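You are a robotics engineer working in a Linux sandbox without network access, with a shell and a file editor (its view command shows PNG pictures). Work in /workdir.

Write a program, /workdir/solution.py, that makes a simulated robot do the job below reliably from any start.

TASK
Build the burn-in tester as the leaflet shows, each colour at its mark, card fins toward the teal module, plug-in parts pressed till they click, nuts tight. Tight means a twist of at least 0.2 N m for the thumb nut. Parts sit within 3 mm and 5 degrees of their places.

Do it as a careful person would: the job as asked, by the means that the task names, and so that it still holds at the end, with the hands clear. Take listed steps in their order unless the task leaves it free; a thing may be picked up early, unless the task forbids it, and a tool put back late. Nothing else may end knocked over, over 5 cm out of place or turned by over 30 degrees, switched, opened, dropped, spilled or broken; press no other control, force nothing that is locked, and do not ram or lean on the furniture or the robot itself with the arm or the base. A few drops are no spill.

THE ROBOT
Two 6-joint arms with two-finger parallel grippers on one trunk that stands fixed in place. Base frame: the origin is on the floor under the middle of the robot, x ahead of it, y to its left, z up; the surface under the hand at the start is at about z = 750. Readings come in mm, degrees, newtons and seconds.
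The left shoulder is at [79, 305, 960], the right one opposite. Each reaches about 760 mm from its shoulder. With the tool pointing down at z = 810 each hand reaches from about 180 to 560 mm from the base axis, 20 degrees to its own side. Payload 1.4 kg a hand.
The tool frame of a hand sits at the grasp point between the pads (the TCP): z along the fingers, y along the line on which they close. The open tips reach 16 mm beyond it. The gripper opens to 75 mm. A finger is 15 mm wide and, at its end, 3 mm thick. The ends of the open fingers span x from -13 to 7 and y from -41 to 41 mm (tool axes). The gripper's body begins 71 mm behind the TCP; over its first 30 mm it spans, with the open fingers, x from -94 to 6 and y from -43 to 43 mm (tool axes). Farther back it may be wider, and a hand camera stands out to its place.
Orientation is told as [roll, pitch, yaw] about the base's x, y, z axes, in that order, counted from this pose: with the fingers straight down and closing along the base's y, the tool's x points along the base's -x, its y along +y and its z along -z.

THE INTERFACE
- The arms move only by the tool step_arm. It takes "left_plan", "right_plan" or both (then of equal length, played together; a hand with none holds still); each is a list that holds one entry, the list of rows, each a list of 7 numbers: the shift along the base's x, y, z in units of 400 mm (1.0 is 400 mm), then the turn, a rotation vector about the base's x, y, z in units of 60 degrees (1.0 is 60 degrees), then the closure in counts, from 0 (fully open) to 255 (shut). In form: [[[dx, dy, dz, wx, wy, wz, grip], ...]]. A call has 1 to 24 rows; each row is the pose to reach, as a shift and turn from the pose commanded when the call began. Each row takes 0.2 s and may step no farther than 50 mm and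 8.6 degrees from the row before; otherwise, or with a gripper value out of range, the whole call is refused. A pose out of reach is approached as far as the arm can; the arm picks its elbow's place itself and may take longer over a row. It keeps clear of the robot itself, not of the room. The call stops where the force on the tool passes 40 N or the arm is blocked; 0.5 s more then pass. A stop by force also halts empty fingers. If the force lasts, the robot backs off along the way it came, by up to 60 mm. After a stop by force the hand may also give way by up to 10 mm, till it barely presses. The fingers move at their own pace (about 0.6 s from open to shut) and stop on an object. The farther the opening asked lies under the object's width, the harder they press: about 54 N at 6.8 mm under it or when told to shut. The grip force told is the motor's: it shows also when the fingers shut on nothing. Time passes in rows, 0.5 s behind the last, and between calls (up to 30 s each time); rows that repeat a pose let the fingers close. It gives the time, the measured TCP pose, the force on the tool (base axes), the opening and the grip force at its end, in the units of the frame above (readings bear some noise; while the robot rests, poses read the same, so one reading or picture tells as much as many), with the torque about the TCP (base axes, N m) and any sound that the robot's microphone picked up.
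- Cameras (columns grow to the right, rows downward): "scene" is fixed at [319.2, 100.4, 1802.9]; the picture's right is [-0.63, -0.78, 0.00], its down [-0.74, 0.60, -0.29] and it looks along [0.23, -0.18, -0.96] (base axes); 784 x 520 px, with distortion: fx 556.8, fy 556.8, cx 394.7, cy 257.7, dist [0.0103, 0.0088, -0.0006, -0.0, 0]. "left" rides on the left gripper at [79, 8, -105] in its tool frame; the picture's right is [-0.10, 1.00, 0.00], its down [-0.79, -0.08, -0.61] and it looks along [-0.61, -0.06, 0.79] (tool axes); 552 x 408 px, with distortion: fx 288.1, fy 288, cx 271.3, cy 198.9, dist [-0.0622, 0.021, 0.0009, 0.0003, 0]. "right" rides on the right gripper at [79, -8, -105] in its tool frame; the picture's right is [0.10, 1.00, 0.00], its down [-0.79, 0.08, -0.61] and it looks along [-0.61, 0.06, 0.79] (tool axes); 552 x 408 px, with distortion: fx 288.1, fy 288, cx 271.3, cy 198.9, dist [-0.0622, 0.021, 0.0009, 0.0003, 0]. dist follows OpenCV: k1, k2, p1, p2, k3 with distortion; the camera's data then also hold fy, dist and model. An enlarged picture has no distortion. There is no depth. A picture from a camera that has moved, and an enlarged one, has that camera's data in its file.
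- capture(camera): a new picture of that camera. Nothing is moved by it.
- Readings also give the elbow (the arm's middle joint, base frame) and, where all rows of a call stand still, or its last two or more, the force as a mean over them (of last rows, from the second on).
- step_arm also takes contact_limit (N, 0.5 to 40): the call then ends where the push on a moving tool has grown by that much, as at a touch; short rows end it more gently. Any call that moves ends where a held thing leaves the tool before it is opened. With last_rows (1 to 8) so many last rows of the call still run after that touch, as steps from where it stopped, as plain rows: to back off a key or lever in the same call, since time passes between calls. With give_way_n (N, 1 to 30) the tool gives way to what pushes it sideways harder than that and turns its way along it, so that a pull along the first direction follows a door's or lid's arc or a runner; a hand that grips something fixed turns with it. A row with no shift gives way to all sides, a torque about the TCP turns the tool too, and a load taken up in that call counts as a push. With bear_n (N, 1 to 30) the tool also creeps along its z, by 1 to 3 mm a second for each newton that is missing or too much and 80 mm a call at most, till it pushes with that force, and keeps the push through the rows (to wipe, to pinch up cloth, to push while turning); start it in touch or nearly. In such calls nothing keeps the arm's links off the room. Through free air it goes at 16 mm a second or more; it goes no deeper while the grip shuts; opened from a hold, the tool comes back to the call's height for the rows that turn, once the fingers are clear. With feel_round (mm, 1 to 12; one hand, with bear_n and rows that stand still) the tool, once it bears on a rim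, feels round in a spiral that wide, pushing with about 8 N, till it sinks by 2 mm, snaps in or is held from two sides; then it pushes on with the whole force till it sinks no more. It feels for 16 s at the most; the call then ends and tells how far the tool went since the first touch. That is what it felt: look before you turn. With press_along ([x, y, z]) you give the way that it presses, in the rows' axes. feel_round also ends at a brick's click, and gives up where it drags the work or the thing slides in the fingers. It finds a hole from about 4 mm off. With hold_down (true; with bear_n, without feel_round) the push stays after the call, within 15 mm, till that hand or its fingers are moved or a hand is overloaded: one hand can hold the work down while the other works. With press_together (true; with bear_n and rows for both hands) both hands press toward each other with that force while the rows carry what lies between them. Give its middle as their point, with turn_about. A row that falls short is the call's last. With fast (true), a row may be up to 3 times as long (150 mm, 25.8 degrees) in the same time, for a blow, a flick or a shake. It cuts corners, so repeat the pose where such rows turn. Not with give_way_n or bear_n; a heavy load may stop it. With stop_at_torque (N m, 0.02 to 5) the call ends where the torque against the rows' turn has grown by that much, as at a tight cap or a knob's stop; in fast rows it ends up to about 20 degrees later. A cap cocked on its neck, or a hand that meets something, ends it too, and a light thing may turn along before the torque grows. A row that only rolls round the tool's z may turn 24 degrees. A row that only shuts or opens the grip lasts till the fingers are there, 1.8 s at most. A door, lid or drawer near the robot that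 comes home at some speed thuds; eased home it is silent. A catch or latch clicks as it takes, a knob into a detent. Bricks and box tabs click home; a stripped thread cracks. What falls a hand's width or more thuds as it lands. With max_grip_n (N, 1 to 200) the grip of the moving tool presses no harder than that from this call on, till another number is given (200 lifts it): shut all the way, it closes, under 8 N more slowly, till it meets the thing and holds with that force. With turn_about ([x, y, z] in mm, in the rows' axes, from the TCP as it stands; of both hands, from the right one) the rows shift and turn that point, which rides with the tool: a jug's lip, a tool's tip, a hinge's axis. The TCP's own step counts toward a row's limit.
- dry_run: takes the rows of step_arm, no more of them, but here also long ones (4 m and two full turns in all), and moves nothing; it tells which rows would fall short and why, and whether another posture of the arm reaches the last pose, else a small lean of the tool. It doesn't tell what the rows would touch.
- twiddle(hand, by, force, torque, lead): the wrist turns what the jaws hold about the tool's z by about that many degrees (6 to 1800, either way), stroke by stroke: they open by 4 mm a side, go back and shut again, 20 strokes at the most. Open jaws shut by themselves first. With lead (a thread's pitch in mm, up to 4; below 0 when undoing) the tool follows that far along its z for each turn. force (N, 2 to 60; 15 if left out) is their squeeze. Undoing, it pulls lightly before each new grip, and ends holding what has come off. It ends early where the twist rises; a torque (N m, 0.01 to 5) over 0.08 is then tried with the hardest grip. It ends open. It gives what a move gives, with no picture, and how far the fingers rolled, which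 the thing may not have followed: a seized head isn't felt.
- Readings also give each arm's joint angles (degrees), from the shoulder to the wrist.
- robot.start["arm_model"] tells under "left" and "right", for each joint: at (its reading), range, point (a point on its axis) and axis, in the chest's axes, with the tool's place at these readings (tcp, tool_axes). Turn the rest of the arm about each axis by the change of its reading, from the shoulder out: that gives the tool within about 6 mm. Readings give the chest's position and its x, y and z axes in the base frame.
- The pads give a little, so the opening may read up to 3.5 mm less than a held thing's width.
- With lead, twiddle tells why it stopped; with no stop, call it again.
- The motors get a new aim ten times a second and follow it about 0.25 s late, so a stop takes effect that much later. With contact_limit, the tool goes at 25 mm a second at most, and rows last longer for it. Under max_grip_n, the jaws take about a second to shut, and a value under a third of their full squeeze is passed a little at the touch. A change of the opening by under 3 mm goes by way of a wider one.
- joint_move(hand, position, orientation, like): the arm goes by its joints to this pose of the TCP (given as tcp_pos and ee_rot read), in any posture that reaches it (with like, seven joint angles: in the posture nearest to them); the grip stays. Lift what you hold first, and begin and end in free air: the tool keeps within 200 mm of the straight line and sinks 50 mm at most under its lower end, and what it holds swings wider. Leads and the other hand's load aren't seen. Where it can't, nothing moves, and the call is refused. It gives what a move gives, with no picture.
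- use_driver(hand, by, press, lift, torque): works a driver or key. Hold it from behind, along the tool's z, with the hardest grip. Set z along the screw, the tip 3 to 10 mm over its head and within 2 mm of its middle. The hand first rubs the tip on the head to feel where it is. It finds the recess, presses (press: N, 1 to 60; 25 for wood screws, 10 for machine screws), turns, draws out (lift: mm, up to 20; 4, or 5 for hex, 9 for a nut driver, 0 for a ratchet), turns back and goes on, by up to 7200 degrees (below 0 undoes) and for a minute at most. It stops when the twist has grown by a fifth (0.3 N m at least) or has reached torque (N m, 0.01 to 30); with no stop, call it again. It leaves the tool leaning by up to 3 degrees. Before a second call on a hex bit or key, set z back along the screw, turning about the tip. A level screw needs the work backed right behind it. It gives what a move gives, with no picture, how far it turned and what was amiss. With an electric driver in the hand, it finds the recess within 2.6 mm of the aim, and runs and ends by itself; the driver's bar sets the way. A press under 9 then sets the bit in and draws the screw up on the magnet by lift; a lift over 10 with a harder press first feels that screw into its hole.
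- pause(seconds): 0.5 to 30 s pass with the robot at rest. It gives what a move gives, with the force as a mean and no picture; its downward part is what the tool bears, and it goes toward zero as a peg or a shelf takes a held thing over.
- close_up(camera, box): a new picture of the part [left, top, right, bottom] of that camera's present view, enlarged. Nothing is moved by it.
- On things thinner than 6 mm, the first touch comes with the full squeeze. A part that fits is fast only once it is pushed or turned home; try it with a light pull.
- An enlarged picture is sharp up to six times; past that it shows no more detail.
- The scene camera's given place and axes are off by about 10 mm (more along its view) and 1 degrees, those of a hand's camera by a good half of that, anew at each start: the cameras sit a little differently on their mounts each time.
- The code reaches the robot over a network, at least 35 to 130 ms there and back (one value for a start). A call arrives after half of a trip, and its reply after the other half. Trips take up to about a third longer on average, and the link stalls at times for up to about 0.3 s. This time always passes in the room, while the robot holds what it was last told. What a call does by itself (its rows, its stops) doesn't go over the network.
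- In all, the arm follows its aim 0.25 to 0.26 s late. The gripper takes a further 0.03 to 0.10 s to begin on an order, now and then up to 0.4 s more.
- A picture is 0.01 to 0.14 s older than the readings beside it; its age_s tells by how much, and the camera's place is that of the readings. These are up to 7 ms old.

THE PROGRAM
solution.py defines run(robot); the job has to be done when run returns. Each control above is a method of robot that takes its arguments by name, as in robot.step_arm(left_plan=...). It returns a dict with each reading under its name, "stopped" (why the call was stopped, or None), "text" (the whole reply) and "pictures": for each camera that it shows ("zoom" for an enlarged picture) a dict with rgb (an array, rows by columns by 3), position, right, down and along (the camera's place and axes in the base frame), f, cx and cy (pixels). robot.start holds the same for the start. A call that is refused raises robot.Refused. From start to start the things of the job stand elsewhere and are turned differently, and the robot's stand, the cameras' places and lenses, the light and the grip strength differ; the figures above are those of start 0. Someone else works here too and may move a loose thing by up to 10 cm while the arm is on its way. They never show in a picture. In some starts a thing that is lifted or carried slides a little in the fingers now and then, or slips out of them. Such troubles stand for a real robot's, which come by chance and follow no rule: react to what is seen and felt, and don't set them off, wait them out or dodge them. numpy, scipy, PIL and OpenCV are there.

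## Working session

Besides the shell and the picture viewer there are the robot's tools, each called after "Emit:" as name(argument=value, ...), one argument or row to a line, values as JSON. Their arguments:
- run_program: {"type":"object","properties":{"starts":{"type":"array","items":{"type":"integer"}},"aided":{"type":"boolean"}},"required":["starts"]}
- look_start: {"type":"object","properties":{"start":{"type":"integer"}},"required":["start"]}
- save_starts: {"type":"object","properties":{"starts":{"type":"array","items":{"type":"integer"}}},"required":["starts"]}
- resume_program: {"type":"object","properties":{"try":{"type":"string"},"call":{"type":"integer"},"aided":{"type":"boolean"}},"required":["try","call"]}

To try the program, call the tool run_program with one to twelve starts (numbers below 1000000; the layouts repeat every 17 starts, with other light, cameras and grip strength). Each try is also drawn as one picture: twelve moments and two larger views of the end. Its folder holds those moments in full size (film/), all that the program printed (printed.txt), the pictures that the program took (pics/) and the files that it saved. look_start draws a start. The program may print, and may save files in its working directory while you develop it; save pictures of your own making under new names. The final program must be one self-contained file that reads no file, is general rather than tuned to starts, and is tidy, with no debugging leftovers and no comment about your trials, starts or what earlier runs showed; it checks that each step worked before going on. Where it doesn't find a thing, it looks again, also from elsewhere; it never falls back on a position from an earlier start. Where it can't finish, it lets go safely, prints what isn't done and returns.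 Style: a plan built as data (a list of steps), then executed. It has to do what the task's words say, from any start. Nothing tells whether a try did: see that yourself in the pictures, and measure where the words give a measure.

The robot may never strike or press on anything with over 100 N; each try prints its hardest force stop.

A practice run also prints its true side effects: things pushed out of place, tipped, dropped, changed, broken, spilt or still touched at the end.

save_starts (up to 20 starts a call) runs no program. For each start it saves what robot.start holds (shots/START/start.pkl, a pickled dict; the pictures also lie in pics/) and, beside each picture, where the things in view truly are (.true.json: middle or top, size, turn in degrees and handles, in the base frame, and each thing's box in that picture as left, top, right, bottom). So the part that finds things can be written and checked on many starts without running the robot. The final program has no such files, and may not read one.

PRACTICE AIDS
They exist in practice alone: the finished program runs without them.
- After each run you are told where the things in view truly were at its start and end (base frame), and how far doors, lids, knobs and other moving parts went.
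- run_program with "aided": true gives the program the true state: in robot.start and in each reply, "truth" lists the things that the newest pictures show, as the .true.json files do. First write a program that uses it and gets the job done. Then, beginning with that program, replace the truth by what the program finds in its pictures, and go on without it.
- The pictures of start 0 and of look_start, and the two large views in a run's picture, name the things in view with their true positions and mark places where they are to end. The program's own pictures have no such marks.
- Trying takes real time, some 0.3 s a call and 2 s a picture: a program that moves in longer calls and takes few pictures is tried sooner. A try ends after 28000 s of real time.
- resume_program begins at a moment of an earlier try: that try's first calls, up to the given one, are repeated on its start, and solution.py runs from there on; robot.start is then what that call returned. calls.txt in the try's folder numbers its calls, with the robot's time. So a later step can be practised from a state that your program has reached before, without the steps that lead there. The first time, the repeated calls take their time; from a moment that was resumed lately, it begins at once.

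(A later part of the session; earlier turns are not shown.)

```bash
cd /workdir; ls; wc -l src/*.py; ls dev; ls runs | tail -30
```

```text
dev
old
pics
runs
shots
solution.py
src
src_bak1
src_bak2
src_bak3
src_bak4
src_bak5
src_bak6
src_bak7
start0
   108 src/a_geom.py
   371 src/b_track.py
    79 src/c_models.py
    79 src/d_kin.py
    96 src/e_hand.py
   296 src/f_arm.py
   108 src/g_parts.py
    98 src/h_cell.py
   183 src/i_plan.py
   437 src/j_survey.py
   257 src/k_skills.py
   217 src/l_fit.py
    70 src/m_run.py
  2399 total
__pycache__
board.pkl
boardpar.pkl
build.py
devbuild.py
devlog.py
e.py
ed.py
feas.py
feas2.py
feas3.py
fitboard.py
fitnut.py
fitparts.py
h.py
held.py
layouts.pkl
lib.py
mont.py
nr.py
py
show.py
slides.py
st1.py
stats.py
stiff.py
sv2.py
sv3.py
t1.py
t2.py
t3.py
top.py
w1.py
w2.py
w3.py
w4.py
w5.py
034_start24
034_start26
034_start29
034_start31
034_start33
034_start36
035_start49
035_start50
035_start51
035_start52
035_start53
035_start54
035_start55
035_start56
035_start57
035_start58
035_start59
035_start60
041_start1039
041_start1044
041_start1061
041_start1067
041_start1072
041_start1074
041_start1086
041_start1089
041_start1093
041_start53
041_start54
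041_start56
```

```bash
cd /workdir; cat src/a_geom.py src/b_track.py
```

```text
"""Builds the burn-in tester with two arms, a scene camera and two hand cameras.

Lengths are in mm, angles in degrees, poses are 4 x 4 matrices.
"""
import heapq
from collections import namedtuple
from functools import lru_cache
from itertools import permutations
from operator import itemgetter

import cv2
import numpy as np
from scipy.optimize import linprog
from scipy.spatial.transform import Rotation

cv2.setNumThreads(1)

# ---------------------------------------------------------------- poses

TABLE = 750.0
X, Y, Z = np.eye(3)
DOWN = np.diag([-1.0, 1.0, -1.0])
CUBE = np.mgrid[-1:2:2, -1:2:2, -1:2:2].reshape(3, -1).T


def rot(vector):
    return cv2.Rodrigues(np.radians(np.asarray(vector, float)))[0]


def rotvec(matrix):
    return np.degrees(Rotation.from_matrix(matrix[:3, :3]).as_rotvec())


def pose(place=(0, 0, 0), turn=None):
    out = np.eye(4)
    out[:3, 3] = place
    if turn is not None:
        out[:3, :3] = turn
    return out


def flat(x, y, yaw=0.0, z=TABLE):
    return pose((x, y, z), rot(Z * yaw))


def turned(p, yaw):
    return p @ pose(turn=rot(Z * yaw))


def inv(p):
    return pose(-p[:3, :3].T @ p[:3, 3], p[:3, :3].T)


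def apply(p, points):
    return np.asarray(points, float) @ p[:3, :3].T + p[:3, 3]


def shifted(p, shift):
    return pose(p[:3, 3] + shift, p[:3, :3])


def nudged(p, twist):
    """The pose after a shift and a turn about its own origin, both in the outer axes."""
    return pose(p[:3, 3] + twist[:3], rot(twist[3:]) @ p[:3, :3])


def between(a, b):
    """The twist that nudges a into b."""
    return np.r_[b[:3, 3] - a[:3, 3], rotvec(b[:3, :3] @ a[:3, :3].T)]


def steps(a, b, count):
    """So many evenly spaced poses that lead from a to b."""
    twist = between(a, b)
    return [nudged(a, twist * (k + 1) / count) for k in range(count)]


def yaw_of(p):
    return np.degrees(np.arctan2(p[1, 0] - p[0, 1], p[0, 0] + p[1, 1]))


def wrap(angle, period=360.0):
    return (angle + period / 2) % period - period / 2


def norm(v):
    return float(np.linalg.norm(v))


def lever(axes, point):
    """The twist about a point that unit shifts along and turns about the axes of a pose make."""
    out = np.kron(np.eye(2), axes[:3, :3])
    out[:3, 3:] = np.radians(np.cross(axes[:3, :3].T, point - axes[:3, 3])).T
    return out


def scatter(spread, place=None, axes=None):
    """The covariance of a pose that is uncertain by spread along and about its own or the given axes."""
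    root = np.diag(np.maximum(spread, 0.01))
    if place is not None:
        root = lever(place if axes is None else axes, place[:3, 3]) @ root
    return root @ root.T


def aim(yaw, tilt):
    """Tool axes with a level closing line and the fingers tilted away from the hand camera."""
    return rot(Z * yaw) @ rot(-Y * tilt) @ DOWN


# ---------------------------------------------------------------- shapes and edge fitting

COLOURS = {
    'wood': (222, 190, 145), 'pcb': (35, 120, 70), 'black': (42, 42, 46), 'navy': (45, 72, 120),
    'steel': (170, 175, 182), 'post': (105, 130, 115), 'gold': (225, 215, 150), 'brass': (195, 168, 65),
    'teal': (45, 155, 145), 'grey': (125, 125, 135), 'blue': (45, 75, 190), 'purple': (135, 60, 175),
    'red': (210, 55, 65), 'yellow': (225, 195, 45), 'green': (55, 175, 85), 'white': (225, 228, 228),
    'orange': (228, 125, 50), 'finger': (50, 50, 52), 'card': (45, 45, 40), 'hole': (30, 28, 25)}
FLAWS = np.array([0.2, 0.2])  # by how much a thing's outline may be swollen, and its size be off, against its model
PAINTS = list(COLOURS)
PALETTE = np.array(list(COLOURS.values()), np.float32)


def box(paint, x, y, z):
    return paint, -1, (x[0], y[0], z[0]), (x[1], y[1], z[1])


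def block(paint, x, y, length, width, z):
    return box(paint, (x - length / 2, x + length / 2), (y - width / 2, y + width / 2), z)


def rod(paint, axis, middle, radius, span):
    lo, hi = np.array(middle, float) - radius, np.array(middle, float) + radius
    lo[axis], hi[axis] = span
    return paint, axis, lo, hi


def frame(paint, x, y, length, width, wall, z):
    """Four walls round a pocket; length and width are the outer ones."""
    return ([block(paint, x + s * (length - wall) / 2, y, wall, width, z) for s in (-1, 1)]
            + [block(paint, x, y + s * (width - wall) / 2, length - 2 * wall, wall, z) for s in (-1, 1)])


class Shape:
    """A rigid thing made of boxes and rods along its axes, with points spread over their edges."""

    def __init__(self, solids, spacing=2.0):
        self.solids = solids
        self.paint = np.array([PAINTS.index(s[0]) for s in solids])
        self.axis = np.array([s[1] for s in solids])
        self.lo = np.array([s[2] for s in solids], np.float32)
        self.hi = np.array([s[3] for s in solids], np.float32)
        self.low, self.high = self.lo.min(0), self.hi.max(0)
        self.middle = (self.low + self.high) / 2.0
        self.radius = np.median(self.hi - self.lo, axis=1) / 2 * (self.axis >= 0)
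        self.corners = np.array([[(self.low, self.high)[i >> k & 1][k] for k in range(3)] for i in range(8)])
        self.spacing = spacing
        edges = [e for i in range(len(solids)) for e in self._edges(i)]
        self.points, self.ways, self.owner = self._stack(edges)

    @staticmethod
    def _stack(edges):
        return (np.concatenate([p for p, _, _ in edges]),
                np.concatenate([np.broadcast_to(w, p.shape) for p, w, _ in edges]),
                np.concatenate([np.full(len(p), i) for p, _, i in edges]))

    def _line(self, i, k, point):
        length = self.hi[i, k] - self.lo[i, k]
        count = int(length / self.spacing + 0.3)
        points = np.tile(np.asarray(point, float), (count, 1))
        points[:, k] = self.lo[i, k] + length * (np.arange(count) + 1) / (count + 1)
        return points, np.eye(3)[k], i

    def _edges(self, i):
        lo, hi, k = self.lo[i], self.hi[i], self.axis[i]
        thin = hi - lo < 0.3
        if k < 0:
            for k in range(3):
                a, b = (k + 1) % 3, (k + 2) % 3
                for u in (hi[a], lo[a])[:2 - thin[a]]:
                    for v in (hi[b], lo[b])[:2 - thin[b]]:
                        yield self._line(i, k, u * np.eye(3)[a] + v * np.eye(3)[b])
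            return
        a, b = np.eye(3)[(k + 1) % 3], np.eye(3)[(k + 2) % 3]
        radius = (hi - lo) @ a / 2
        count = max(8, int(2 * np.pi * radius / self.spacing))
        angle = np.arange(count)[:, None] * 2 * np.pi / count
        for end in (hi[k], lo[k])[:2 - thin[k]]:
            points = (lo + hi) / 2 + radius * (np.cos(angle) * a + np.sin(angle) * b)
            points[:, k] = end
            yield points, np.cos(angle) * b - np.sin(angle) * a, i

    def outline(self, eye):
        """The fixed edge points together with the rods' silhouettes as seen from eye."""
        edges = []
        for i in np.nonzero(self.axis >= 0)[0]:
            k = self.axis[i]
            middle = (self.lo[i] + self.hi[i]) / 2
            side = np.cross(np.eye(3)[k], eye - middle)
            side *= (self.hi[i] - self.lo[i])[(k + 1) % 3] / 2 / max(norm(side), 1e-6)
            edges += [self._line(i, k, middle + side), self._line(i, k, middle - side)]
        if not edges:
            return self.points, self.ways, self.owner
        return tuple(np.concatenate(p) for p in zip((self.points, self.ways, self.owner), self._stack(edges)))

    def edges(self, view, place, others):
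        return Edges(view, self, place, others)

    def cast(self, eye, rays):
        """Distance, solid and face (0 to 2: normal axis, 3: round) that each ray meets first."""
        eye, rays = eye.astype(np.float32), rays.astype(np.float32)
        slope = 1 / np.where(np.abs(rays) < 1e-7, np.float32(1e-7), rays)
        a, b = (self.low - eye) * slope, (self.high - eye) * slope
        near = np.nonzero(np.minimum(a, b).max(1) <= np.maximum(a, b).min(1))[0]
        depth = np.full(len(rays), np.inf, np.float32)
        solid, face = np.zeros((2, len(rays)), int)
        if not len(near):
            return depth, solid, face
        rays, slope = rays[near], slope[near]
        a = (self.lo - eye).T[:, None, :] * slope.T[:, :, None]
        b = (self.hi - eye).T[:, None, :] * slope.T[:, :, None]
        enters, leave = np.minimum(a, b), np.maximum(a, b).min(0)
        enter = enters.max(0)
        for i in np.nonzero(self.axis >= 0)[0]:
            across = [(self.axis[i] + 1) % 3, (self.axis[i] + 2) % 3]
            radius = (self.hi[i] - self.lo[i])[across[0]] / 2
            off, way = (eye - (self.lo[i] + self.hi[i]) / 2)[across], rays[:, across]
            square = (way * way).sum(1) + 1e-9
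            mid = -(way @ off) / square
            room = (radius ** 2 - ((off + way * mid[:, None]) ** 2).sum(1)) / square
            half = np.sqrt(np.maximum(room, 0))
            enter[:, i] = np.where(room > 0, np.maximum(enter[:, i], mid - half), np.inf)
            leave[:, i] = np.minimum(leave[:, i], mid + half)
        enter[(enter > leave) | (enter < 0)] = np.inf
        first, rows = enter.argmin(1), np.arange(len(near))
        planes = enters[:, rows, first]
        depth[near], solid[near] = enter[rows, first], first
        face[near] = np.where(depth[near] > planes.max(0) + 1e-3, 3, planes.argmax(0))
        return depth, solid, face


def joined(bodies):
    """One shape made of placed shapes that stand square to each other."""
    return Shape([(paint, axis, *np.sort(apply(place, (lo, hi)), axis=0)) for shape, place in bodies
                  for paint, axis, lo, hi in shape.solids], bodies[0][0].spacing)


class View:
    """A picture without distortion and the pose of its camera (x right, y down, z along)."""

    def __init__(self, picture):
        image = np.asarray(picture['rgb'])
        self.f, self.centre = float(picture['f']), np.array([picture['cx'], picture['cy']], float)
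        if picture.get('dist') is not None:
            cx, cy = self.centre
            seen = np.array([[self.f, 0, cx], [0, picture.get('fy', self.f), cy], [0, 0, 1]])
            ideal = np.array([[self.f, 0, cx], [0, self.f, cy], [0, 0, 1]])
            maps = cv2.initUndistortRectifyMap(seen, np.asarray(picture['dist'], float), None, ideal,
                                               image.shape[1::-1], cv2.CV_32FC1)
            image = cv2.remap(image, *maps, cv2.INTER_CUBIC, borderMode=cv2.BORDER_REPLICATE)
        self.rgb = image
        self.size = np.array(image.shape[1::-1])
        self.smooth = cv2.GaussianBlur(image.astype(np.float32), (0, 0), 0.7)
        u, _, v = np.linalg.svd(np.array([picture['right'], picture['down'], picture['along']], float).T)
        self.pose = pose(picture['position'], u @ v)
        self.blind = np.zeros(image.shape[:2], np.uint8)

    def project(self, points):
        local = apply(inv(self.pose), points)
        return local[..., :2] / np.maximum(local[..., 2:], 1.0) * self.f + self.centre

    def rays(self, pixels):
        rays = np.c_[(np.reshape(pixels, (-1, 2)) - self.centre) / self.f, np.ones(np.size(pixels) // 2)]
        return rays / np.linalg.norm(rays, axis=1)[:, None] @ self.pose[:3, :3].T

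    def on_plane(self, pixels, z):
        rays = self.rays(pixels)
        return self.pose[:3, 3] + rays * ((z - self.pose[2, 3]) / rays[:, 2])[:, None]

    def blank(self, pieces):
        """Marks what the convex pieces hide."""
        for piece in pieces:
            cv2.fillConvexPoly(self.blind, cv2.convexHull(np.rint(self.project(piece)).astype(np.int32)), 1)
        self.blind = cv2.dilate(self.blind, np.ones((2 * int(2 + self.f / 300) + 1,) * 2, np.uint8))

    def sees(self, pixels, margin=3):
        inside = np.all((pixels > margin) & (pixels < self.size - 1 - margin), axis=-1)
        u, v = np.moveaxis(np.clip(pixels, 0, self.size - 1).astype(int), -1, 0)
        return inside & (self.blind[v, u] == 0)

    def sample(self, pixels):
        pixels = pixels.astype(np.float32)
        return cv2.remap(self.smooth, pixels[..., 0], pixels[..., 1], cv2.INTER_LINEAR,
                         borderMode=cv2.BORDER_REPLICATE)

    def colours(self, points, bodies):
        """The colour seen at each point; not a number where the point is hidden."""
        pixels = self.project(points)
        shown = self.trace(pixels, bodies)[0] > np.linalg.norm(points - self.pose[:3, 3], axis=1) - 2
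        return np.where((shown & self.sees(pixels))[:, None], self.sample(pixels[None])[0], np.nan)

    def trace(self, pixels, bodies):
        """Distance, body (-1: the table), solid and shade (paint * 4 + face) behind each pixel."""
        rays = self.rays(pixels)
        depth = np.full(len(rays), 1e5)
        body, solid, shade = np.full(len(rays), -1), np.zeros(len(rays), int), np.full(len(rays), 2)
        for k, (shape, place) in enumerate(bodies):
            back = inv(place)
            d, s, f = shape.cast(apply(back, self.pose[:3, 3]), rays @ back[:3, :3].T)
            hit = d < depth
            depth[hit], body[hit], solid[hit], shade[hit] = d[hit], k, s[hit], (shape.paint[s] * 4 + f)[hit]
        return depth, body, solid, shade


class Edges:
    """The edges of a placed shape that one view shows, with the colour step expected across each."""

    def __init__(self, view, shape, place, others=(), limit=900):
        self.view = view
        points, ways, owner = shape.outline(apply(inv(place), view.pose[:3, 3]))
        keep = np.nonzero(view.sees(view.project(apply(place, points)), 6))[0]
        if len(keep) > 3 * limit:
            keep = np.sort(np.random.default_rng(0).choice(keep, 3 * limit, replace=False))
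        self.index, self.points, self.ways, owner = keep, points[keep], ways[keep], owner[keep]
        self.count = 0
        if not len(keep):
            return
        pixels, normals = self.locate(place)
        distance = np.linalg.norm(apply(place, self.points) - view.pose[:3, 3], axis=1)
        sides = np.concatenate([pixels - 1.2 * normals, pixels + 1.2 * normals])
        depth, body, solid, shade = (a.reshape(2, -1) for a in view.trace(sides, [(shape, place), *others]))
        slack = 0.6 + 5 * distance / view.f + np.sqrt(3 * shape.radius[owner] * distance / view.f)
        mine = (body == 0) & (solid == owner) & (np.abs(depth - distance) < slack)
        painted = shade[0] // 4 != shade[1] // 4
        good = mine.any(0) & (depth > distance - slack).all(0) & (shade[0] != shade[1])
        eaves = (body < 0) & (np.abs(self.points[:, 2] - 4.75) < 1) & (place[2, 3] < TABLE + 6) & (np.abs(self.ways[:, 2]) < 0.5)
        shade[eaves], lit = 3, ~eaves.any(0)  # under an overhang the table lies in shadow
        self.index, self.points, self.ways = keep[good], self.points[good], self.ways[good]
        self.shade, self.painted, self.count = shade[:, good], (painted & lit)[good], int(good.sum())
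        self.step = (PALETTE[self.shade[1] // 4] - PALETTE[self.shade[0] // 4]) * lit[good, None]
        self.outward, self.scale = ((body[0] == 0) * 1.0 - (body[1] == 0))[good], (view.f / distance)[good]

    def locate(self, place):
        pixels = self.view.project(apply(place, self.points))
        along = self.view.project(apply(place, self.points + 0.1 * self.ways)) - pixels
        along /= np.linalg.norm(along, axis=1)[:, None] + 1e-9
        return pixels, along[:, ::-1] * (1, -1)

    def learn_colours(self, place):
        """Replaces the nominal colour steps by those that the picture shows beside the edges."""
        pixels, normals = self.locate(place)
        seen = self.view.sample(np.array([pixels - 2 * normals, pixels + 2 * normals]))
        pair = self.shade.min(0) * 1000 + self.shade.max(0)
        sign = np.where(self.shade[0] < self.shade[1], 1, -1)[:, None]
        for key in np.unique(pair):
            rows = pair == key
            if rows.sum() >= 4:
                step = np.median(((seen[1] - seen[0]) * sign)[rows], axis=0) * sign[rows]
                self.step[rows] = 0.25 * self.step[rows] + 0.75 * step

    def response(self, place, reach):
        """How well the expected step shows at each whole-pixel offset along each edge's normal."""
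        pixels, normals = self.locate(place)
        offsets = np.arange(-reach - 2, reach + 3)
        line = pixels[:, None] + offsets[:, None] * normals[:, None]
        aside = normals[:, None, ::-1] * (1.3, -1.3)
        profile = sum(self.view.sample(line + k * aside) for k in (-1, 0, 1)) / 3
        change = profile[:, 2:] - profile[:, :-2]
        way = self.step / (np.linalg.norm(self.step, axis=1)[:, None] + 1e-3)
        forward = np.einsum('nsc,nc->ns', change, way)
        astray = np.linalg.norm(change - forward[..., None] * way[:, None], axis=2)
        vague = np.linalg.norm(self.step, axis=1)[:, None] < 8
        return pixels, normals, np.where(vague, np.linalg.norm(change, axis=2), forward - 0.3 * astray)

    def measure(self, place, reach):
        """Offset in pixels from each edge to its match, and the match's weight."""
        pixels, normals, score = self.response(place, reach)
        inner = score[:, 1:-1]
        peaks = (inner >= score[:, :-2]) & (inner >= score[:, 2:])
        offsets = np.arange(-reach, reach + 1)
        best = (np.sqrt(np.maximum(inner, 0)) * peaks * np.exp(-0.6 * (offsets / reach) ** 2)).argmax(1)
        rows = np.arange(self.count)
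        a, b, c = score[rows, best], score[rows, best + 1], score[rows, best + 2]
        offset = offsets[best] + np.clip(0.5 * (a - c) / np.minimum(a - 2 * b + c, -1e-3), -0.6, 0.6)
        weight = np.clip((b - 4) / 25, 0, 1) * peaks[rows, best] * np.where(self.painted, 1, 0.4)
        return pixels, normals, offset, weight

    def slopes(self, place, normals):
        """Pixels along the normals for each mm and degree of a nudge of the shape."""
        view = self.view
        world = apply(place, self.points)
        local = apply(inv(view.pose), world)
        push = np.c_[normals, -(normals * local[:, :2]).sum(1) / local[:, 2]] * (view.f / local[:, 2:])
        push = push @ view.pose[:3, :3].T
        return np.c_[push, np.radians(np.cross(world - place[:3, 3], push))]

    def flaws(self, pixels, normals):
        """Pixels along the normals for each mm by which the thing is swollen and by which it is larger."""
        spokes = pixels - pixels.mean(0)
        growth = (spokes * normals).sum(1) / (np.sqrt((spokes ** 2).sum(1).mean()) + 1)
        return np.c_[self.outward, growth] * self.scale[:, None]

    def best_shift(self, place, reach):
        """The shift in the picture, up to reach pixels, under which the edges match best."""
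        _, normals, score = self.response(place, int(1.42 * reach) + 1)
        score = np.clip(score, 0, 45)[self.painted][::1 + self.count // 400]
        normals = normals[self.painted][::1 + self.count // 400]
        grid = np.mgrid[-reach:reach + 1, -reach:reach + 1].reshape(2, -1).T
        column = np.rint(normals @ grid.T).astype(int) + score.shape[1] // 2
        total = np.take_along_axis(score, column, 1).sum(0) * (1 - 0.12 * (grid ** 2).sum(1) / reach ** 2)
        return grid[total.argmax()]


class Fit:
    """A fitted pose, the share of the edges that matched, their number and the pose's information.

    Its support is that share among the edges that fix the pose's least proven direction.
    """

    def __init__(self, place, share=0.0, count=0, information=None, support=0.0):
        self.pose, self.share, self.count, self.information, self.support = place, share, count, information, support
        self.merit = share * min(1, count / 40) * min(1, 0.6 + support)


def fit_shape(views, shape, guess, covariance, others=(), search=0, reaches=(6, 4, 3, 2), start=None):
    """Fits a shape to its edges in the views, held to the guess by its covariance."""
    prior = np.linalg.inv(covariance)
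    place = guess if start is None else start
    flawed = np.diag(np.r_[np.zeros(6), FLAWS ** -2])
    flawed[:6, :6] = prior
    if search:
        edges = shape.edges(views[0], place, others)
        if edges.count < 8 or edges.painted.sum() < 6:
            return Fit(guess)
        shift = edges.best_shift(place, int(search))
        normals = edges.locate(place)[1]
        slopes = edges.slopes(place, normals) * np.sqrt(20 / edges.count)
        wanted = normals @ shift * np.sqrt(20 / edges.count)
        place = nudged(place, np.linalg.solve(slopes.T @ slopes + prior, slopes.T @ wanted))
    for turn, reach in enumerate(reaches):
        if turn in (0, len(reaches) - 2):
            found = [e for e in (shape.edges(v, place, others) for v in views) if e.count]
            if sum(e.count for e in found) < 8:
                return Fit(guess)
            for edges in found if turn else ():
                edges.learn_colours(place)
        matches = [e.measure(place, reach) for e in found]
        slopes = np.concatenate([np.c_[e.slopes(place, m[1]), e.flaws(*m[:2])] for e, m in zip(found, matches)])
        offset, weight = (np.concatenate([m[k] for m in matches]) for k in (2, 3))
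        gone, twist = np.r_[between(guess, place), 0, 0], np.zeros(8)
        for scale in np.geomspace(reach, max(0.6, reach / 5), 5):
            trust = weight / (1 + ((offset - slopes @ twist) / scale) ** 2) ** 1.5
            information = slopes.T @ (slopes * trust[:, None]) / (1 + trust.sum() / 150)
            pull = slopes.T @ (offset * trust) / (1 + trust.sum() / 150)
            twist = np.linalg.solve(information + flawed, pull - flawed @ gone)
        place = nudged(place, twist[:6])
    information = information[:6, :6] - information[:6, 6:] @ np.linalg.solve((information + flawed)[6:, 6:], information[6:, :6])
    painted = np.concatenate([e.painted & (np.linalg.norm(e.step, axis=1) > 20) for e in found])
    met = (np.abs(offset - slopes @ twist) < 1.3) & (weight > np.where(painted, 0.15, 0.06))
    matched = met & painted
    proven, expected = (slopes[rows, :6].T @ slopes[rows, :6] + 3 * prior for rows in (matched, painted))
    support = np.linalg.eigvals(np.linalg.solve(expected, proven)).real.min()
    return Fit(place, matched.sum() / max(painted.sum(), 1), int(met.sum()), information, support)


def search_shape(views, shape, guess, covariance, others=(), good=0.7, tries=12):
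    """Fits a shape from starts scattered round the guess until one matches well."""
    rng, spread = np.random.default_rng(len(shape.points)), np.sqrt(np.diag(covariance))
    scale = views[0].f / norm(apply(guess, shape.middle) - views[0].pose[:3, 3])
    blur = scale * (spread[:3].max() + np.radians(spread[3:].max()) * norm(shape.high - shape.low) / 4)
    reaches = [r for r in (12, 9, 6, 4, 3, 2) if r < max(5, 2.5 * blur)]
    best = Fit(guess)
    for turn in range(tries):
        start = nudged(guess, rng.multivariate_normal(np.zeros(6), covariance) * (turn > 2))
        search = min(70, (2.5 if turn != 2 else 6) * blur + 2) if turn else 0
        fit = fit_shape(views, shape, guess, 4 * covariance, others, search, reaches, start)
        best = max(best, fit, key=lambda f: f.merit)
        if best.share > good and best.support > 0.3 and (turn or blur < 3):
            break
    return fit_shape(views, shape, guess, 4 * covariance, others, 0, (3, 2, 2), best.pose) if best.count else best
```

```bash
cd /workdir; cat src/c_models.py src/g_parts.py src/h_cell.py
```

```text
# ---------------------------------------------------------------- the kit

PCB, POST_TOP, STUD_TOP = 13.6, 79.6, 99.0
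ROW = 26.0 * np.arange(2, -3, -1)
POSTS = ((12.0, 79.0), (12.0, -79.0))
KIT_PAINTS = {'module': ('grey', 'teal'), 'card': ('red', 'yellow', 'green', 'white', 'orange'),
              'fuse': ('purple', 'orange', 'orange', 'purple', 'orange')}
MARKS = {'module': [(-74.5, y, PCB) for y in (106, -106)], 'card': [(-24.8, y, 34.5) for y in ROW],
         'fuse': [(-65.5, y, PCB) for y in ROW]}


def chassis_shape(marks):
    """Origin on the table under the middle, x toward the fan sockets; the marks run from +y to -y."""
    film = (PCB, PCB + 0.05)
    solids = [block('steel', 0, 0, 177, 258, (4, 13)), block('pcb', 0, 0, 172.6, 252, (13, PCB))]
    solids += [box('navy', x, (-64, 64), (PCB, 46.75)) for x in ((-24.7, -21.7), (46.3, 49.3))]
    for side, (x, y), mark in zip((1, -1), POSTS, marks['module']):
        solids += [rod('gold', 2, (end, side * 122, 0), 2.5, film) for end in (-82, 82)]
        solids += frame('black', 58, side * 106, 19, 25, 1.8, (PCB, 19.3))
        solids += frame('black', -45, side * 106, 45, 25, 2, (PCB, 19.1))
        solids += frame('navy', 71, side * 36, 22.2, 66.8, 2.7, (PCB, 29.5))
        solids += [rod('post', 2, (x, y, 0), 5.5, (PCB, POST_TOP)), rod('steel', 2, (x, y, 0), 2.8, (POST_TOP, STUD_TOP)),
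                   block(mark, -74.5, side * 106, 6, 24, film)]
    for tooth in zip([*(ROW + 1.5), -64], [64, *(ROW - 1.5)]):
        solids += [box('navy', x, tooth, (PCB, 48.3)) for x in ((-21.7, -18), (42.3, 46.3))]
    for y, card, fuse in zip(ROW, marks['card'], marks['fuse']):
        solids += frame('black', 12, y, 53.3, 6.5, 2.2, (PCB, 20.7)) + frame('black', -57.7, y, 8.2, 22.1, 2.6, (PCB, 21.2))
        solids += [rod(card, 0, (0, y, 34.5), 6, (-24.75, -24.7)), block(fuse, -65.5, y, 6, 16, film)]
    return Shape(solids)


def module_shape(paint):
    return Shape([block(paint, 0, 0, 52.3, 29.9, (5.9, 25.5)), block('black', 0, 0, 40, 20, (0, 5.9))], 1.5)


def relay_shape():
    return Shape([block('blue', 0, 0, 20.7, 27.9, (5.3, 33.0)), block('black', 0, 0, 14, 20.2, (0, 5.3))], 1.2)


def fan_shape():
    return Shape([block('black', 0, 0, 15, 60, (0, 60))], 1.5)


def card_shape(paint):
    """The fins stand out toward -y."""
    return Shape([block(paint, 0, 0, 47.6, 11.7, (52.7, 64)), block('card', 0, 0, 66, 1.6, (7.5, 53.3)),
                  block('card', 0, 0, 48, 1.6, (0, 7.5)), box('grey', (-13, 13), (-7, -0.8), (20, 43.4))], 1.5)


def fuse_shape(paint):
    return Shape([block(paint, 0, 0, 5, 18.9, (7.1, 19.2))] + [block('steel', 0, y, 0.8, 5.3, (0, 7.1)) for y in (-4.9, 4.9)], 0.8)


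def bar_shape():
    return Shape([block('steel', 0, 0, 22, 180, (0, 9))] + [rod('hole', 2, (0, y, 0), 3.4, (9, 9.05)) for _, y in POSTS], 1.5)


def nut_shape():
    return Shape([rod('brass', 2, (0, 0, 0), 12.55, (4, 14)), rod('brass', 2, (0, 0, 0), 7, (0, 4)),
                  rod('hole', 2, (0, 0, 0), 3.5, (14, 14.05))], 1.0)


def rack_shape():
    return Shape([block('black', 0, 0, 80, 170, (0, 4))]
                 + [s for k in range(-2, 3) for s in frame('black', 0, 32 * k, 73.4, 9, 3, (4, 20))])


def fan_tray_shape():
    return Shape([block('black', 0, 0, 44, 176, (0, 4))] + [s for y in (-48, 48) for s in frame('black', 0, y, 22, 67, 2.7, (4, 15))])


def fuse_strip_shape():
    return Shape([block('black', 0, 0, 30, 180, (0, 3.7))] + [block('black', 0, 36 * k, 8.6, 23, (3.7, 11.2)) for k in range(-2, 3)], 1.5)


def bar_rest_shape():
    return Shape([block('black', 0, 0, 36, 130, (0, 4))] + [block('black', 0, y, 28, 6, (4, 12)) for y in (-50, 50)])


# ---------------------------------------------------------------- things, grips and seats

PRESSES = (9, 15, 21)  # N, one after the other till a part clicks
TILTS = (0, 6, 12, 18, 21, 24, 30, 35, 40, 44, 48, 51, 54)

# yaw of the closing line from the thing's y, height of the gripped point, width there, spare opening, cost,
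# how far the tips reach past the point, and by how much the closing line may slope or stand askew
Grip = namedtuple('Grip', 'yaw height width spare cost depth cants swivels', defaults=(0, 8, (0,), (0,)))

# the colours by which a thing is spotted (None: its own), the width and height of that patch,
# its reach from the thing's middle and how well the colours have to match
Cue = namedtuple('Cue', 'looks width height slack least', defaults=(0.55,))

# entry is how far above its seat a part first meets the chassis, lies are the turns in which it rests on a table,
# rescues are the grips that take it from any side once it has fallen, and twins are the turns that leave it looking the same
UP, SIDE, END, OVER, ROUND = (0, 0, 0), (90, 0, 0), (0, 90, 0), (180, 0, 0), (0, 0, 180)
Kind = namedtuple('Kind', 'cue entry grips lies rescues twins', defaults=(0, (), (), (), [ROUND]))
KINDS = {
    'chassis': Kind(Cue(['pcb'], 150, 14, 60, 0.4)),
    'card rack': Kind(Cue(['dark'], 60, 20, 70, 0.6)),
    'fan tray': Kind(Cue(['dark'], 45, 30, 70, 0.6)),
    'fuse strip': Kind(Cue(['dark'], 30, 5, 80, 0.6), 0, [Grip(90, 9, 8.6, 14, 0, 4)]),
    'bar rest': Kind(Cue(['dark', 'grey'], 30, 15, 80, 0.6)),
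    'module': Kind(Cue(None, 24, 20, 14), 5.5, [Grip(0, 16, 30, 16), Grip(90, 16, 52, 14, 12)],
                   (UP, SIDE, END, OVER), [Grip(0, 16, 30, 16, 30, 5), Grip(90, 16, 52, 14, 30, 5)]),
    'relay': Kind(Cue(None, 24, 28, 14), 5.5, [Grip(0, 22, 28, 16), Grip(90, 22, 21, 16)],
                  (UP, SIDE, END, OVER), [Grip(0, 21, 28, 16, 30, 5), Grip(90, 21, 21, 16, 30, 5)]),
    'fan': Kind(Cue(None, 30, 30, 30), 16, [Grip(0, 50, 60, 13), Grip(0, 57, 60, 13, 14), Grip(90, 50, 15, 16, 15)],
                (UP, END, SIDE), [Grip(0, 46, 60, 13, 30, 4), Grip(90, 44, 15, 16, 30, 4)],
                [(90, 0, 0), (-90, 0, 0), OVER, ROUND, (0, 180, 0), (0, 127.28, 127.28), (0, 127.28, -127.28)]),
    'card': Kind(Cue(['dark'], 40, 10, 40), 25.8, [Grip(0, 58, 11.7, 12), Grip(90, 62.5, 47.6, 12, 40)],
                 ((92, 0, 0), (-84.5, 0, 0), OVER), [Grip(90, 58.5, 47.6, 12, 30, 3), Grip(0, 58.5, 11.7, 12, 30, 4)], []),
    'fuse': Kind(Cue(None, 10, 5, 14), 7.5, [Grip(90, 21, 5.1, 12), Grip(0, 21, 18.8, 10, 25)],
                 (END, OVER), [Grip(0, 14, 18.8, 10, 30, 1), Grip(90, 14, 5.1, 12, 30, 3)]),
    'bar': Kind(Cue(None, 22, 9, 80), 19.4, [Grip(90, 9.5, 22, 16), Grip(90, 4.5, 23, 7, 0, 6.5, (-21, -19, -16, 16, 19, 21)),
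                                             Grip(90, 4.5, 23, 7, 40, 6.5, (-35, -31, -27, -24, 24, 27, 31, 35))],
                (UP,), [Grip(90, 8.5, 22, 14, 20, 4.5, (0,), (0, -15, 15, -25, 25, -35, 35, -45, 45))], [OVER]),
    'nut': Kind(Cue(None, 24, 10, 14), 10.4, [Grip(0, 9, 24.5, 14, 0, 6, (0, -10, 10))],
                (UP, END, OVER), [Grip(0, 8.5, 24.5, 14, 30, 4)], [Z * yaw for yaw in range(3, 360, 3)])}


class Thing:
    """A rigid thing and where it is believed to be; slot is its pose in the frame of its holder, if it has one."""

    def __init__(self, kind, shape, holder=None, slot=(0, 0, 0)):
        self.kind, self.shape, self.pose, self.holder, self.slot = kind, shape, None, holder, pose(slot)
        self.cue, self.entry, self.grips, lies, self.rescues, self.twins = KINDS[kind]
        self.paint, self.strokes, self.misses = PAINTS[shape.paint[0]], 0, 0
        self.name = f'{self.paint} {kind}' if kind in KIT_PAINTS else kind
        self.turns, self.tilts = (range(0, 180, 15), (0,)) if kind == 'nut' else ((0,), TILTS)
        self.loose = kind in ('card', 'fuse')  # it stands only in a slot, and has some play there
        self.core = (shape.lo[0] + shape.hi[0]) / 2.0
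        self.lies = [self.grounded(pose(-rot(lie) @ shape.middle, rot(lie)), 0) for lie in lies]
        self.astray, self.traces = False, []  # whether it may lie anyhow, and where it has been of late

    @property
    def body(self):
        return self.shape, self.pose

    def corners(self, margin=0.0):
        return apply(self.pose, self.shape.middle + CUBE * ((self.shape.high - self.shape.low) / 2 + margin))

    def leave(self, place, lost=False):
        """Notes that the part has left a place; lost says that it may now lie anyhow near there."""
        self.traces = [apply(place, self.shape.middle)[:2], *self.traces[:1]]
        self.pose, self.holder, self.astray, self.misses = None, None, self.astray or lost, int(lost)

    def grounded(self, place, floor=TABLE):
        return shifted(place, Z * (floor - apply(place, self.shape.points)[:, 2].min()))

    def settled(self, place, within=6.0):
        """The pose without the slight lean that it shows against standing or against one of the lies."""
        up = max((place[:3, :3] @ lie[2, :3] for lie in (np.eye(4), *self.lies)), key=itemgetter(2))
        lean = np.degrees(np.cross(up, Z))
        turn = rot(lean * (norm(lean) < within and up[2] > 0)) @ place[:3, :3]
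        return pose(apply(place, self.core) - turn @ self.core, turn)

    def handiest(self, place):
        """Of the poses that look the same, the one that is nearest to a lie and best to grip."""
        def merit(p):
            return 9 * max(p[2, :3] @ lie[2, :3] for lie in self.lies) - abs(p[2, 1]) + 0.3 * abs(p[1, 1]) - 0.1 * p[0, 2]

        return max((place @ self.spun(twin) for twin in (UP, *self.twins)), key=merit)

    def spun(self, turn):
        return pose(self.core, rot(turn)) @ pose(-self.core)


def make_kit():
    """The chassis, the holders and the parts, in the order in which they are looked for."""
    rack, tray = Thing('card rack', rack_shape()), Thing('fan tray', fan_tray_shape())
    strip, rest = Thing('fuse strip', fuse_strip_shape()), Thing('bar rest', bar_rest_shape())
    kit = [Thing('chassis', chassis_shape(KIT_PAINTS)), rack, tray, strip, rest, Thing('bar', bar_shape(), rest, (0, 0, 12))]
    kit += [Thing('card', card_shape(paint), rack, (0, 64 - 32 * k, 4)) for k, paint in enumerate(KIT_PAINTS['card'])]
    kit += [Thing('fuse', fuse_shape(paint), strip, (0, 72 - 36 * k, 4)) for k, paint in enumerate(KIT_PAINTS['fuse'])]
    kit += [Thing('module', module_shape(paint)) for paint in KIT_PAINTS['module']]
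    for y in (48, -48):
        kit += [Thing('fan', fan_shape(), tray, (0, y, 4)), Thing('relay', relay_shape()), Thing('nut', nut_shape())]
    return kit


# the seats of each kind of part in the chassis' frame, from +y to -y, the kinds in the leaflet's order
SEATS = {'module': [(-45, y, PCB) for y in (106, -106)], 'relay': [(58, y, PCB) for y in (106, -106)],
         'fan': [(71, y, PCB) for y in (36, -36)], 'card': [(12, y, PCB + 1.4) for y in ROW],
         'fuse': [(-57.7, y, PCB + 0.4) for y in ROW], 'bar': [(12, 0, POST_TOP)],
         'nut': [(*post, POST_TOP + 9) for post in POSTS]}


# ---------------------------------------------------------------- the two arms, the cameras and the chassis

PARKED = {'left': pose((200, 400, 960), aim(10, 0)), 'right': pose((200, -360, 960), aim(-10, 0))}


class Cell:
    """Keeps the arms' errors and the chassis' place in one Kalman filter, fed by the hand cameras."""

    def __init__(self, robot):
        self.robot = robot
        self.arms = {side: Arm(robot, side) for side in ('left', 'right')}
        self.things, self.marks, self.walls, self.front = make_kit(), dict(KIT_PAINTS), [], 0.0
        self.chassis = self.things[0]
        self.covariance = np.diag(np.r_[ERROR_SPREAD, ERROR_SPREAD, 15, 15, 1.5] ** 2)
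        self.scene = View(robot.start['pictures']['scene'])
        self.given_scene = self.scene.pose
        self.scene_serves = self.scene.pose[2, 2] < -0.65  # from low down, the things hide each other

    def of_kind(self, kind):
        return [thing for thing in self.things if thing.kind == kind]

    def contents(self, holder):
        return [thing for thing in self.things if thing.holder is holder]

    def put(self, thing, place):
        """Notes where a thing is, and with it what stands in it."""
        thing.pose = place
        for part in self.contents(thing):
            part.pose = place @ part.slot

    def bodies(self, *left_out):
        return [t.body for t in self.things if t.pose is not None and t not in left_out]

    def obstacles(self, *left_out):
        return self.bodies(*left_out) + self.walls

    def park(self, *working):
        """Takes the arms out of the way, but for the working ones."""
        for side, arm in self.arms.items():
            if arm not in working and norm(between(arm.pose, PARKED[side])[:3]) > 50:
                arm.travel(PARKED[side])

    def overview(self, points=None, zoom=6.0):
        """A picture from the scene camera, enlarged round the points, with the arms blanked out."""
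        view = View(self.robot.capture(camera='scene')['pictures']['scene'] if points is None
                    else enlarge(self.robot, 'scene', self.scene, points, zoom))
        view.pose = self.scene.pose @ inv(self.given_scene) @ view.pose
        view.blank([piece for arm in self.arms.values() for piece in arm.outlines()])
        return view

    def loosen_chassis(self, shift, turn):
        self.covariance[-3:, -3:] += np.diag(np.square([shift, shift, turn]))

    def sight_chassis(self, arm, view):
        """Fits the chassis in a hand picture and updates the filter; the view's pose follows."""
        own = np.arange(24) + 24 * (arm.side == 'right')
        kept = np.ones(len(self.covariance))
        kept[own[SLACK]] = np.exp(-arm.travelled / 120) * (0.8 if arm.travelled > 1 else 1)
        self.covariance *= np.outer(kept, kept)
        self.covariance[own[SLACK], own[SLACK]] += (1 - kept[own[SLACK]] ** 2) * ERROR_SPREAD[SLACK] ** 2
        arm.errors[SLACK] *= kept[own[SLACK]]
        arm.travelled, view.pose = 0.0, arm.pose @ arm.camera

        others = self.bodies(self.chassis) + ([(arm.held.shape, arm.pose @ arm.in_hand)] if arm.held else [])
        place = self.chassis.pose
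        model = np.zeros((6, len(kept)))
        model[:, own], model[[0, 1, 5], [-3, -2, -1]] = -arm.sensitivity(place[:3, 3]), 1
        for slid in (0.0, 8.0):
            covariance = self.covariance + np.diag(np.r_[np.zeros(48), slid, slid, slid / 4] ** 2)
            expected = model @ covariance @ model.T
            fit = search_shape([view], self.chassis.shape, place, expected, others, good=0.7, tries=8)
            if fit.share < 0.55 or fit.count < 80:
                log(arm.side, 'chassis FAILED', fit.share, fit.count, between(place, fit.pose))
                continue
            noise = np.linalg.inv(fit.information + 1e-4 * np.eye(6)) + np.diag(np.square([0.15] * 3 + [0.06] * 3))
            surprise = between(place, fit.pose) @ np.linalg.solve(expected + noise, between(place, fit.pose))
            log(arm.side, 'chassis', fit.share, fit.count, between(place, fit.pose), surprise)
            if surprise < (80 if slid else 30):
                break
        else:
            return False
        self.covariance = covariance
        seen = inv(view.pose) @ fit.pose
        start, change = (np.r_[self.arms['left'].errors, self.arms['right'].errors, place[:2, 3], yaw_of(place)],
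                         np.zeros(len(kept)))
        for _ in range(3):
            model[:, own] = -arm.sensitivity(self.chassis.pose[:3, 3])
            gain = self.covariance @ model.T @ np.linalg.inv(model @ self.covariance @ model.T + noise)
            change = gain @ (between(self.chassis.pose, view.pose @ seen) + model @ change)
            state = start + change
            self.arms['left'].errors, self.arms['right'].errors = state[:24], state[24:48]
            self.put(self.chassis, flat(*state[48:]))
            view.pose = arm.pose @ arm.camera
        self.covariance -= gain @ model @ self.covariance
        self.covariance = (self.covariance + self.covariance.T) / 2
        return True
```

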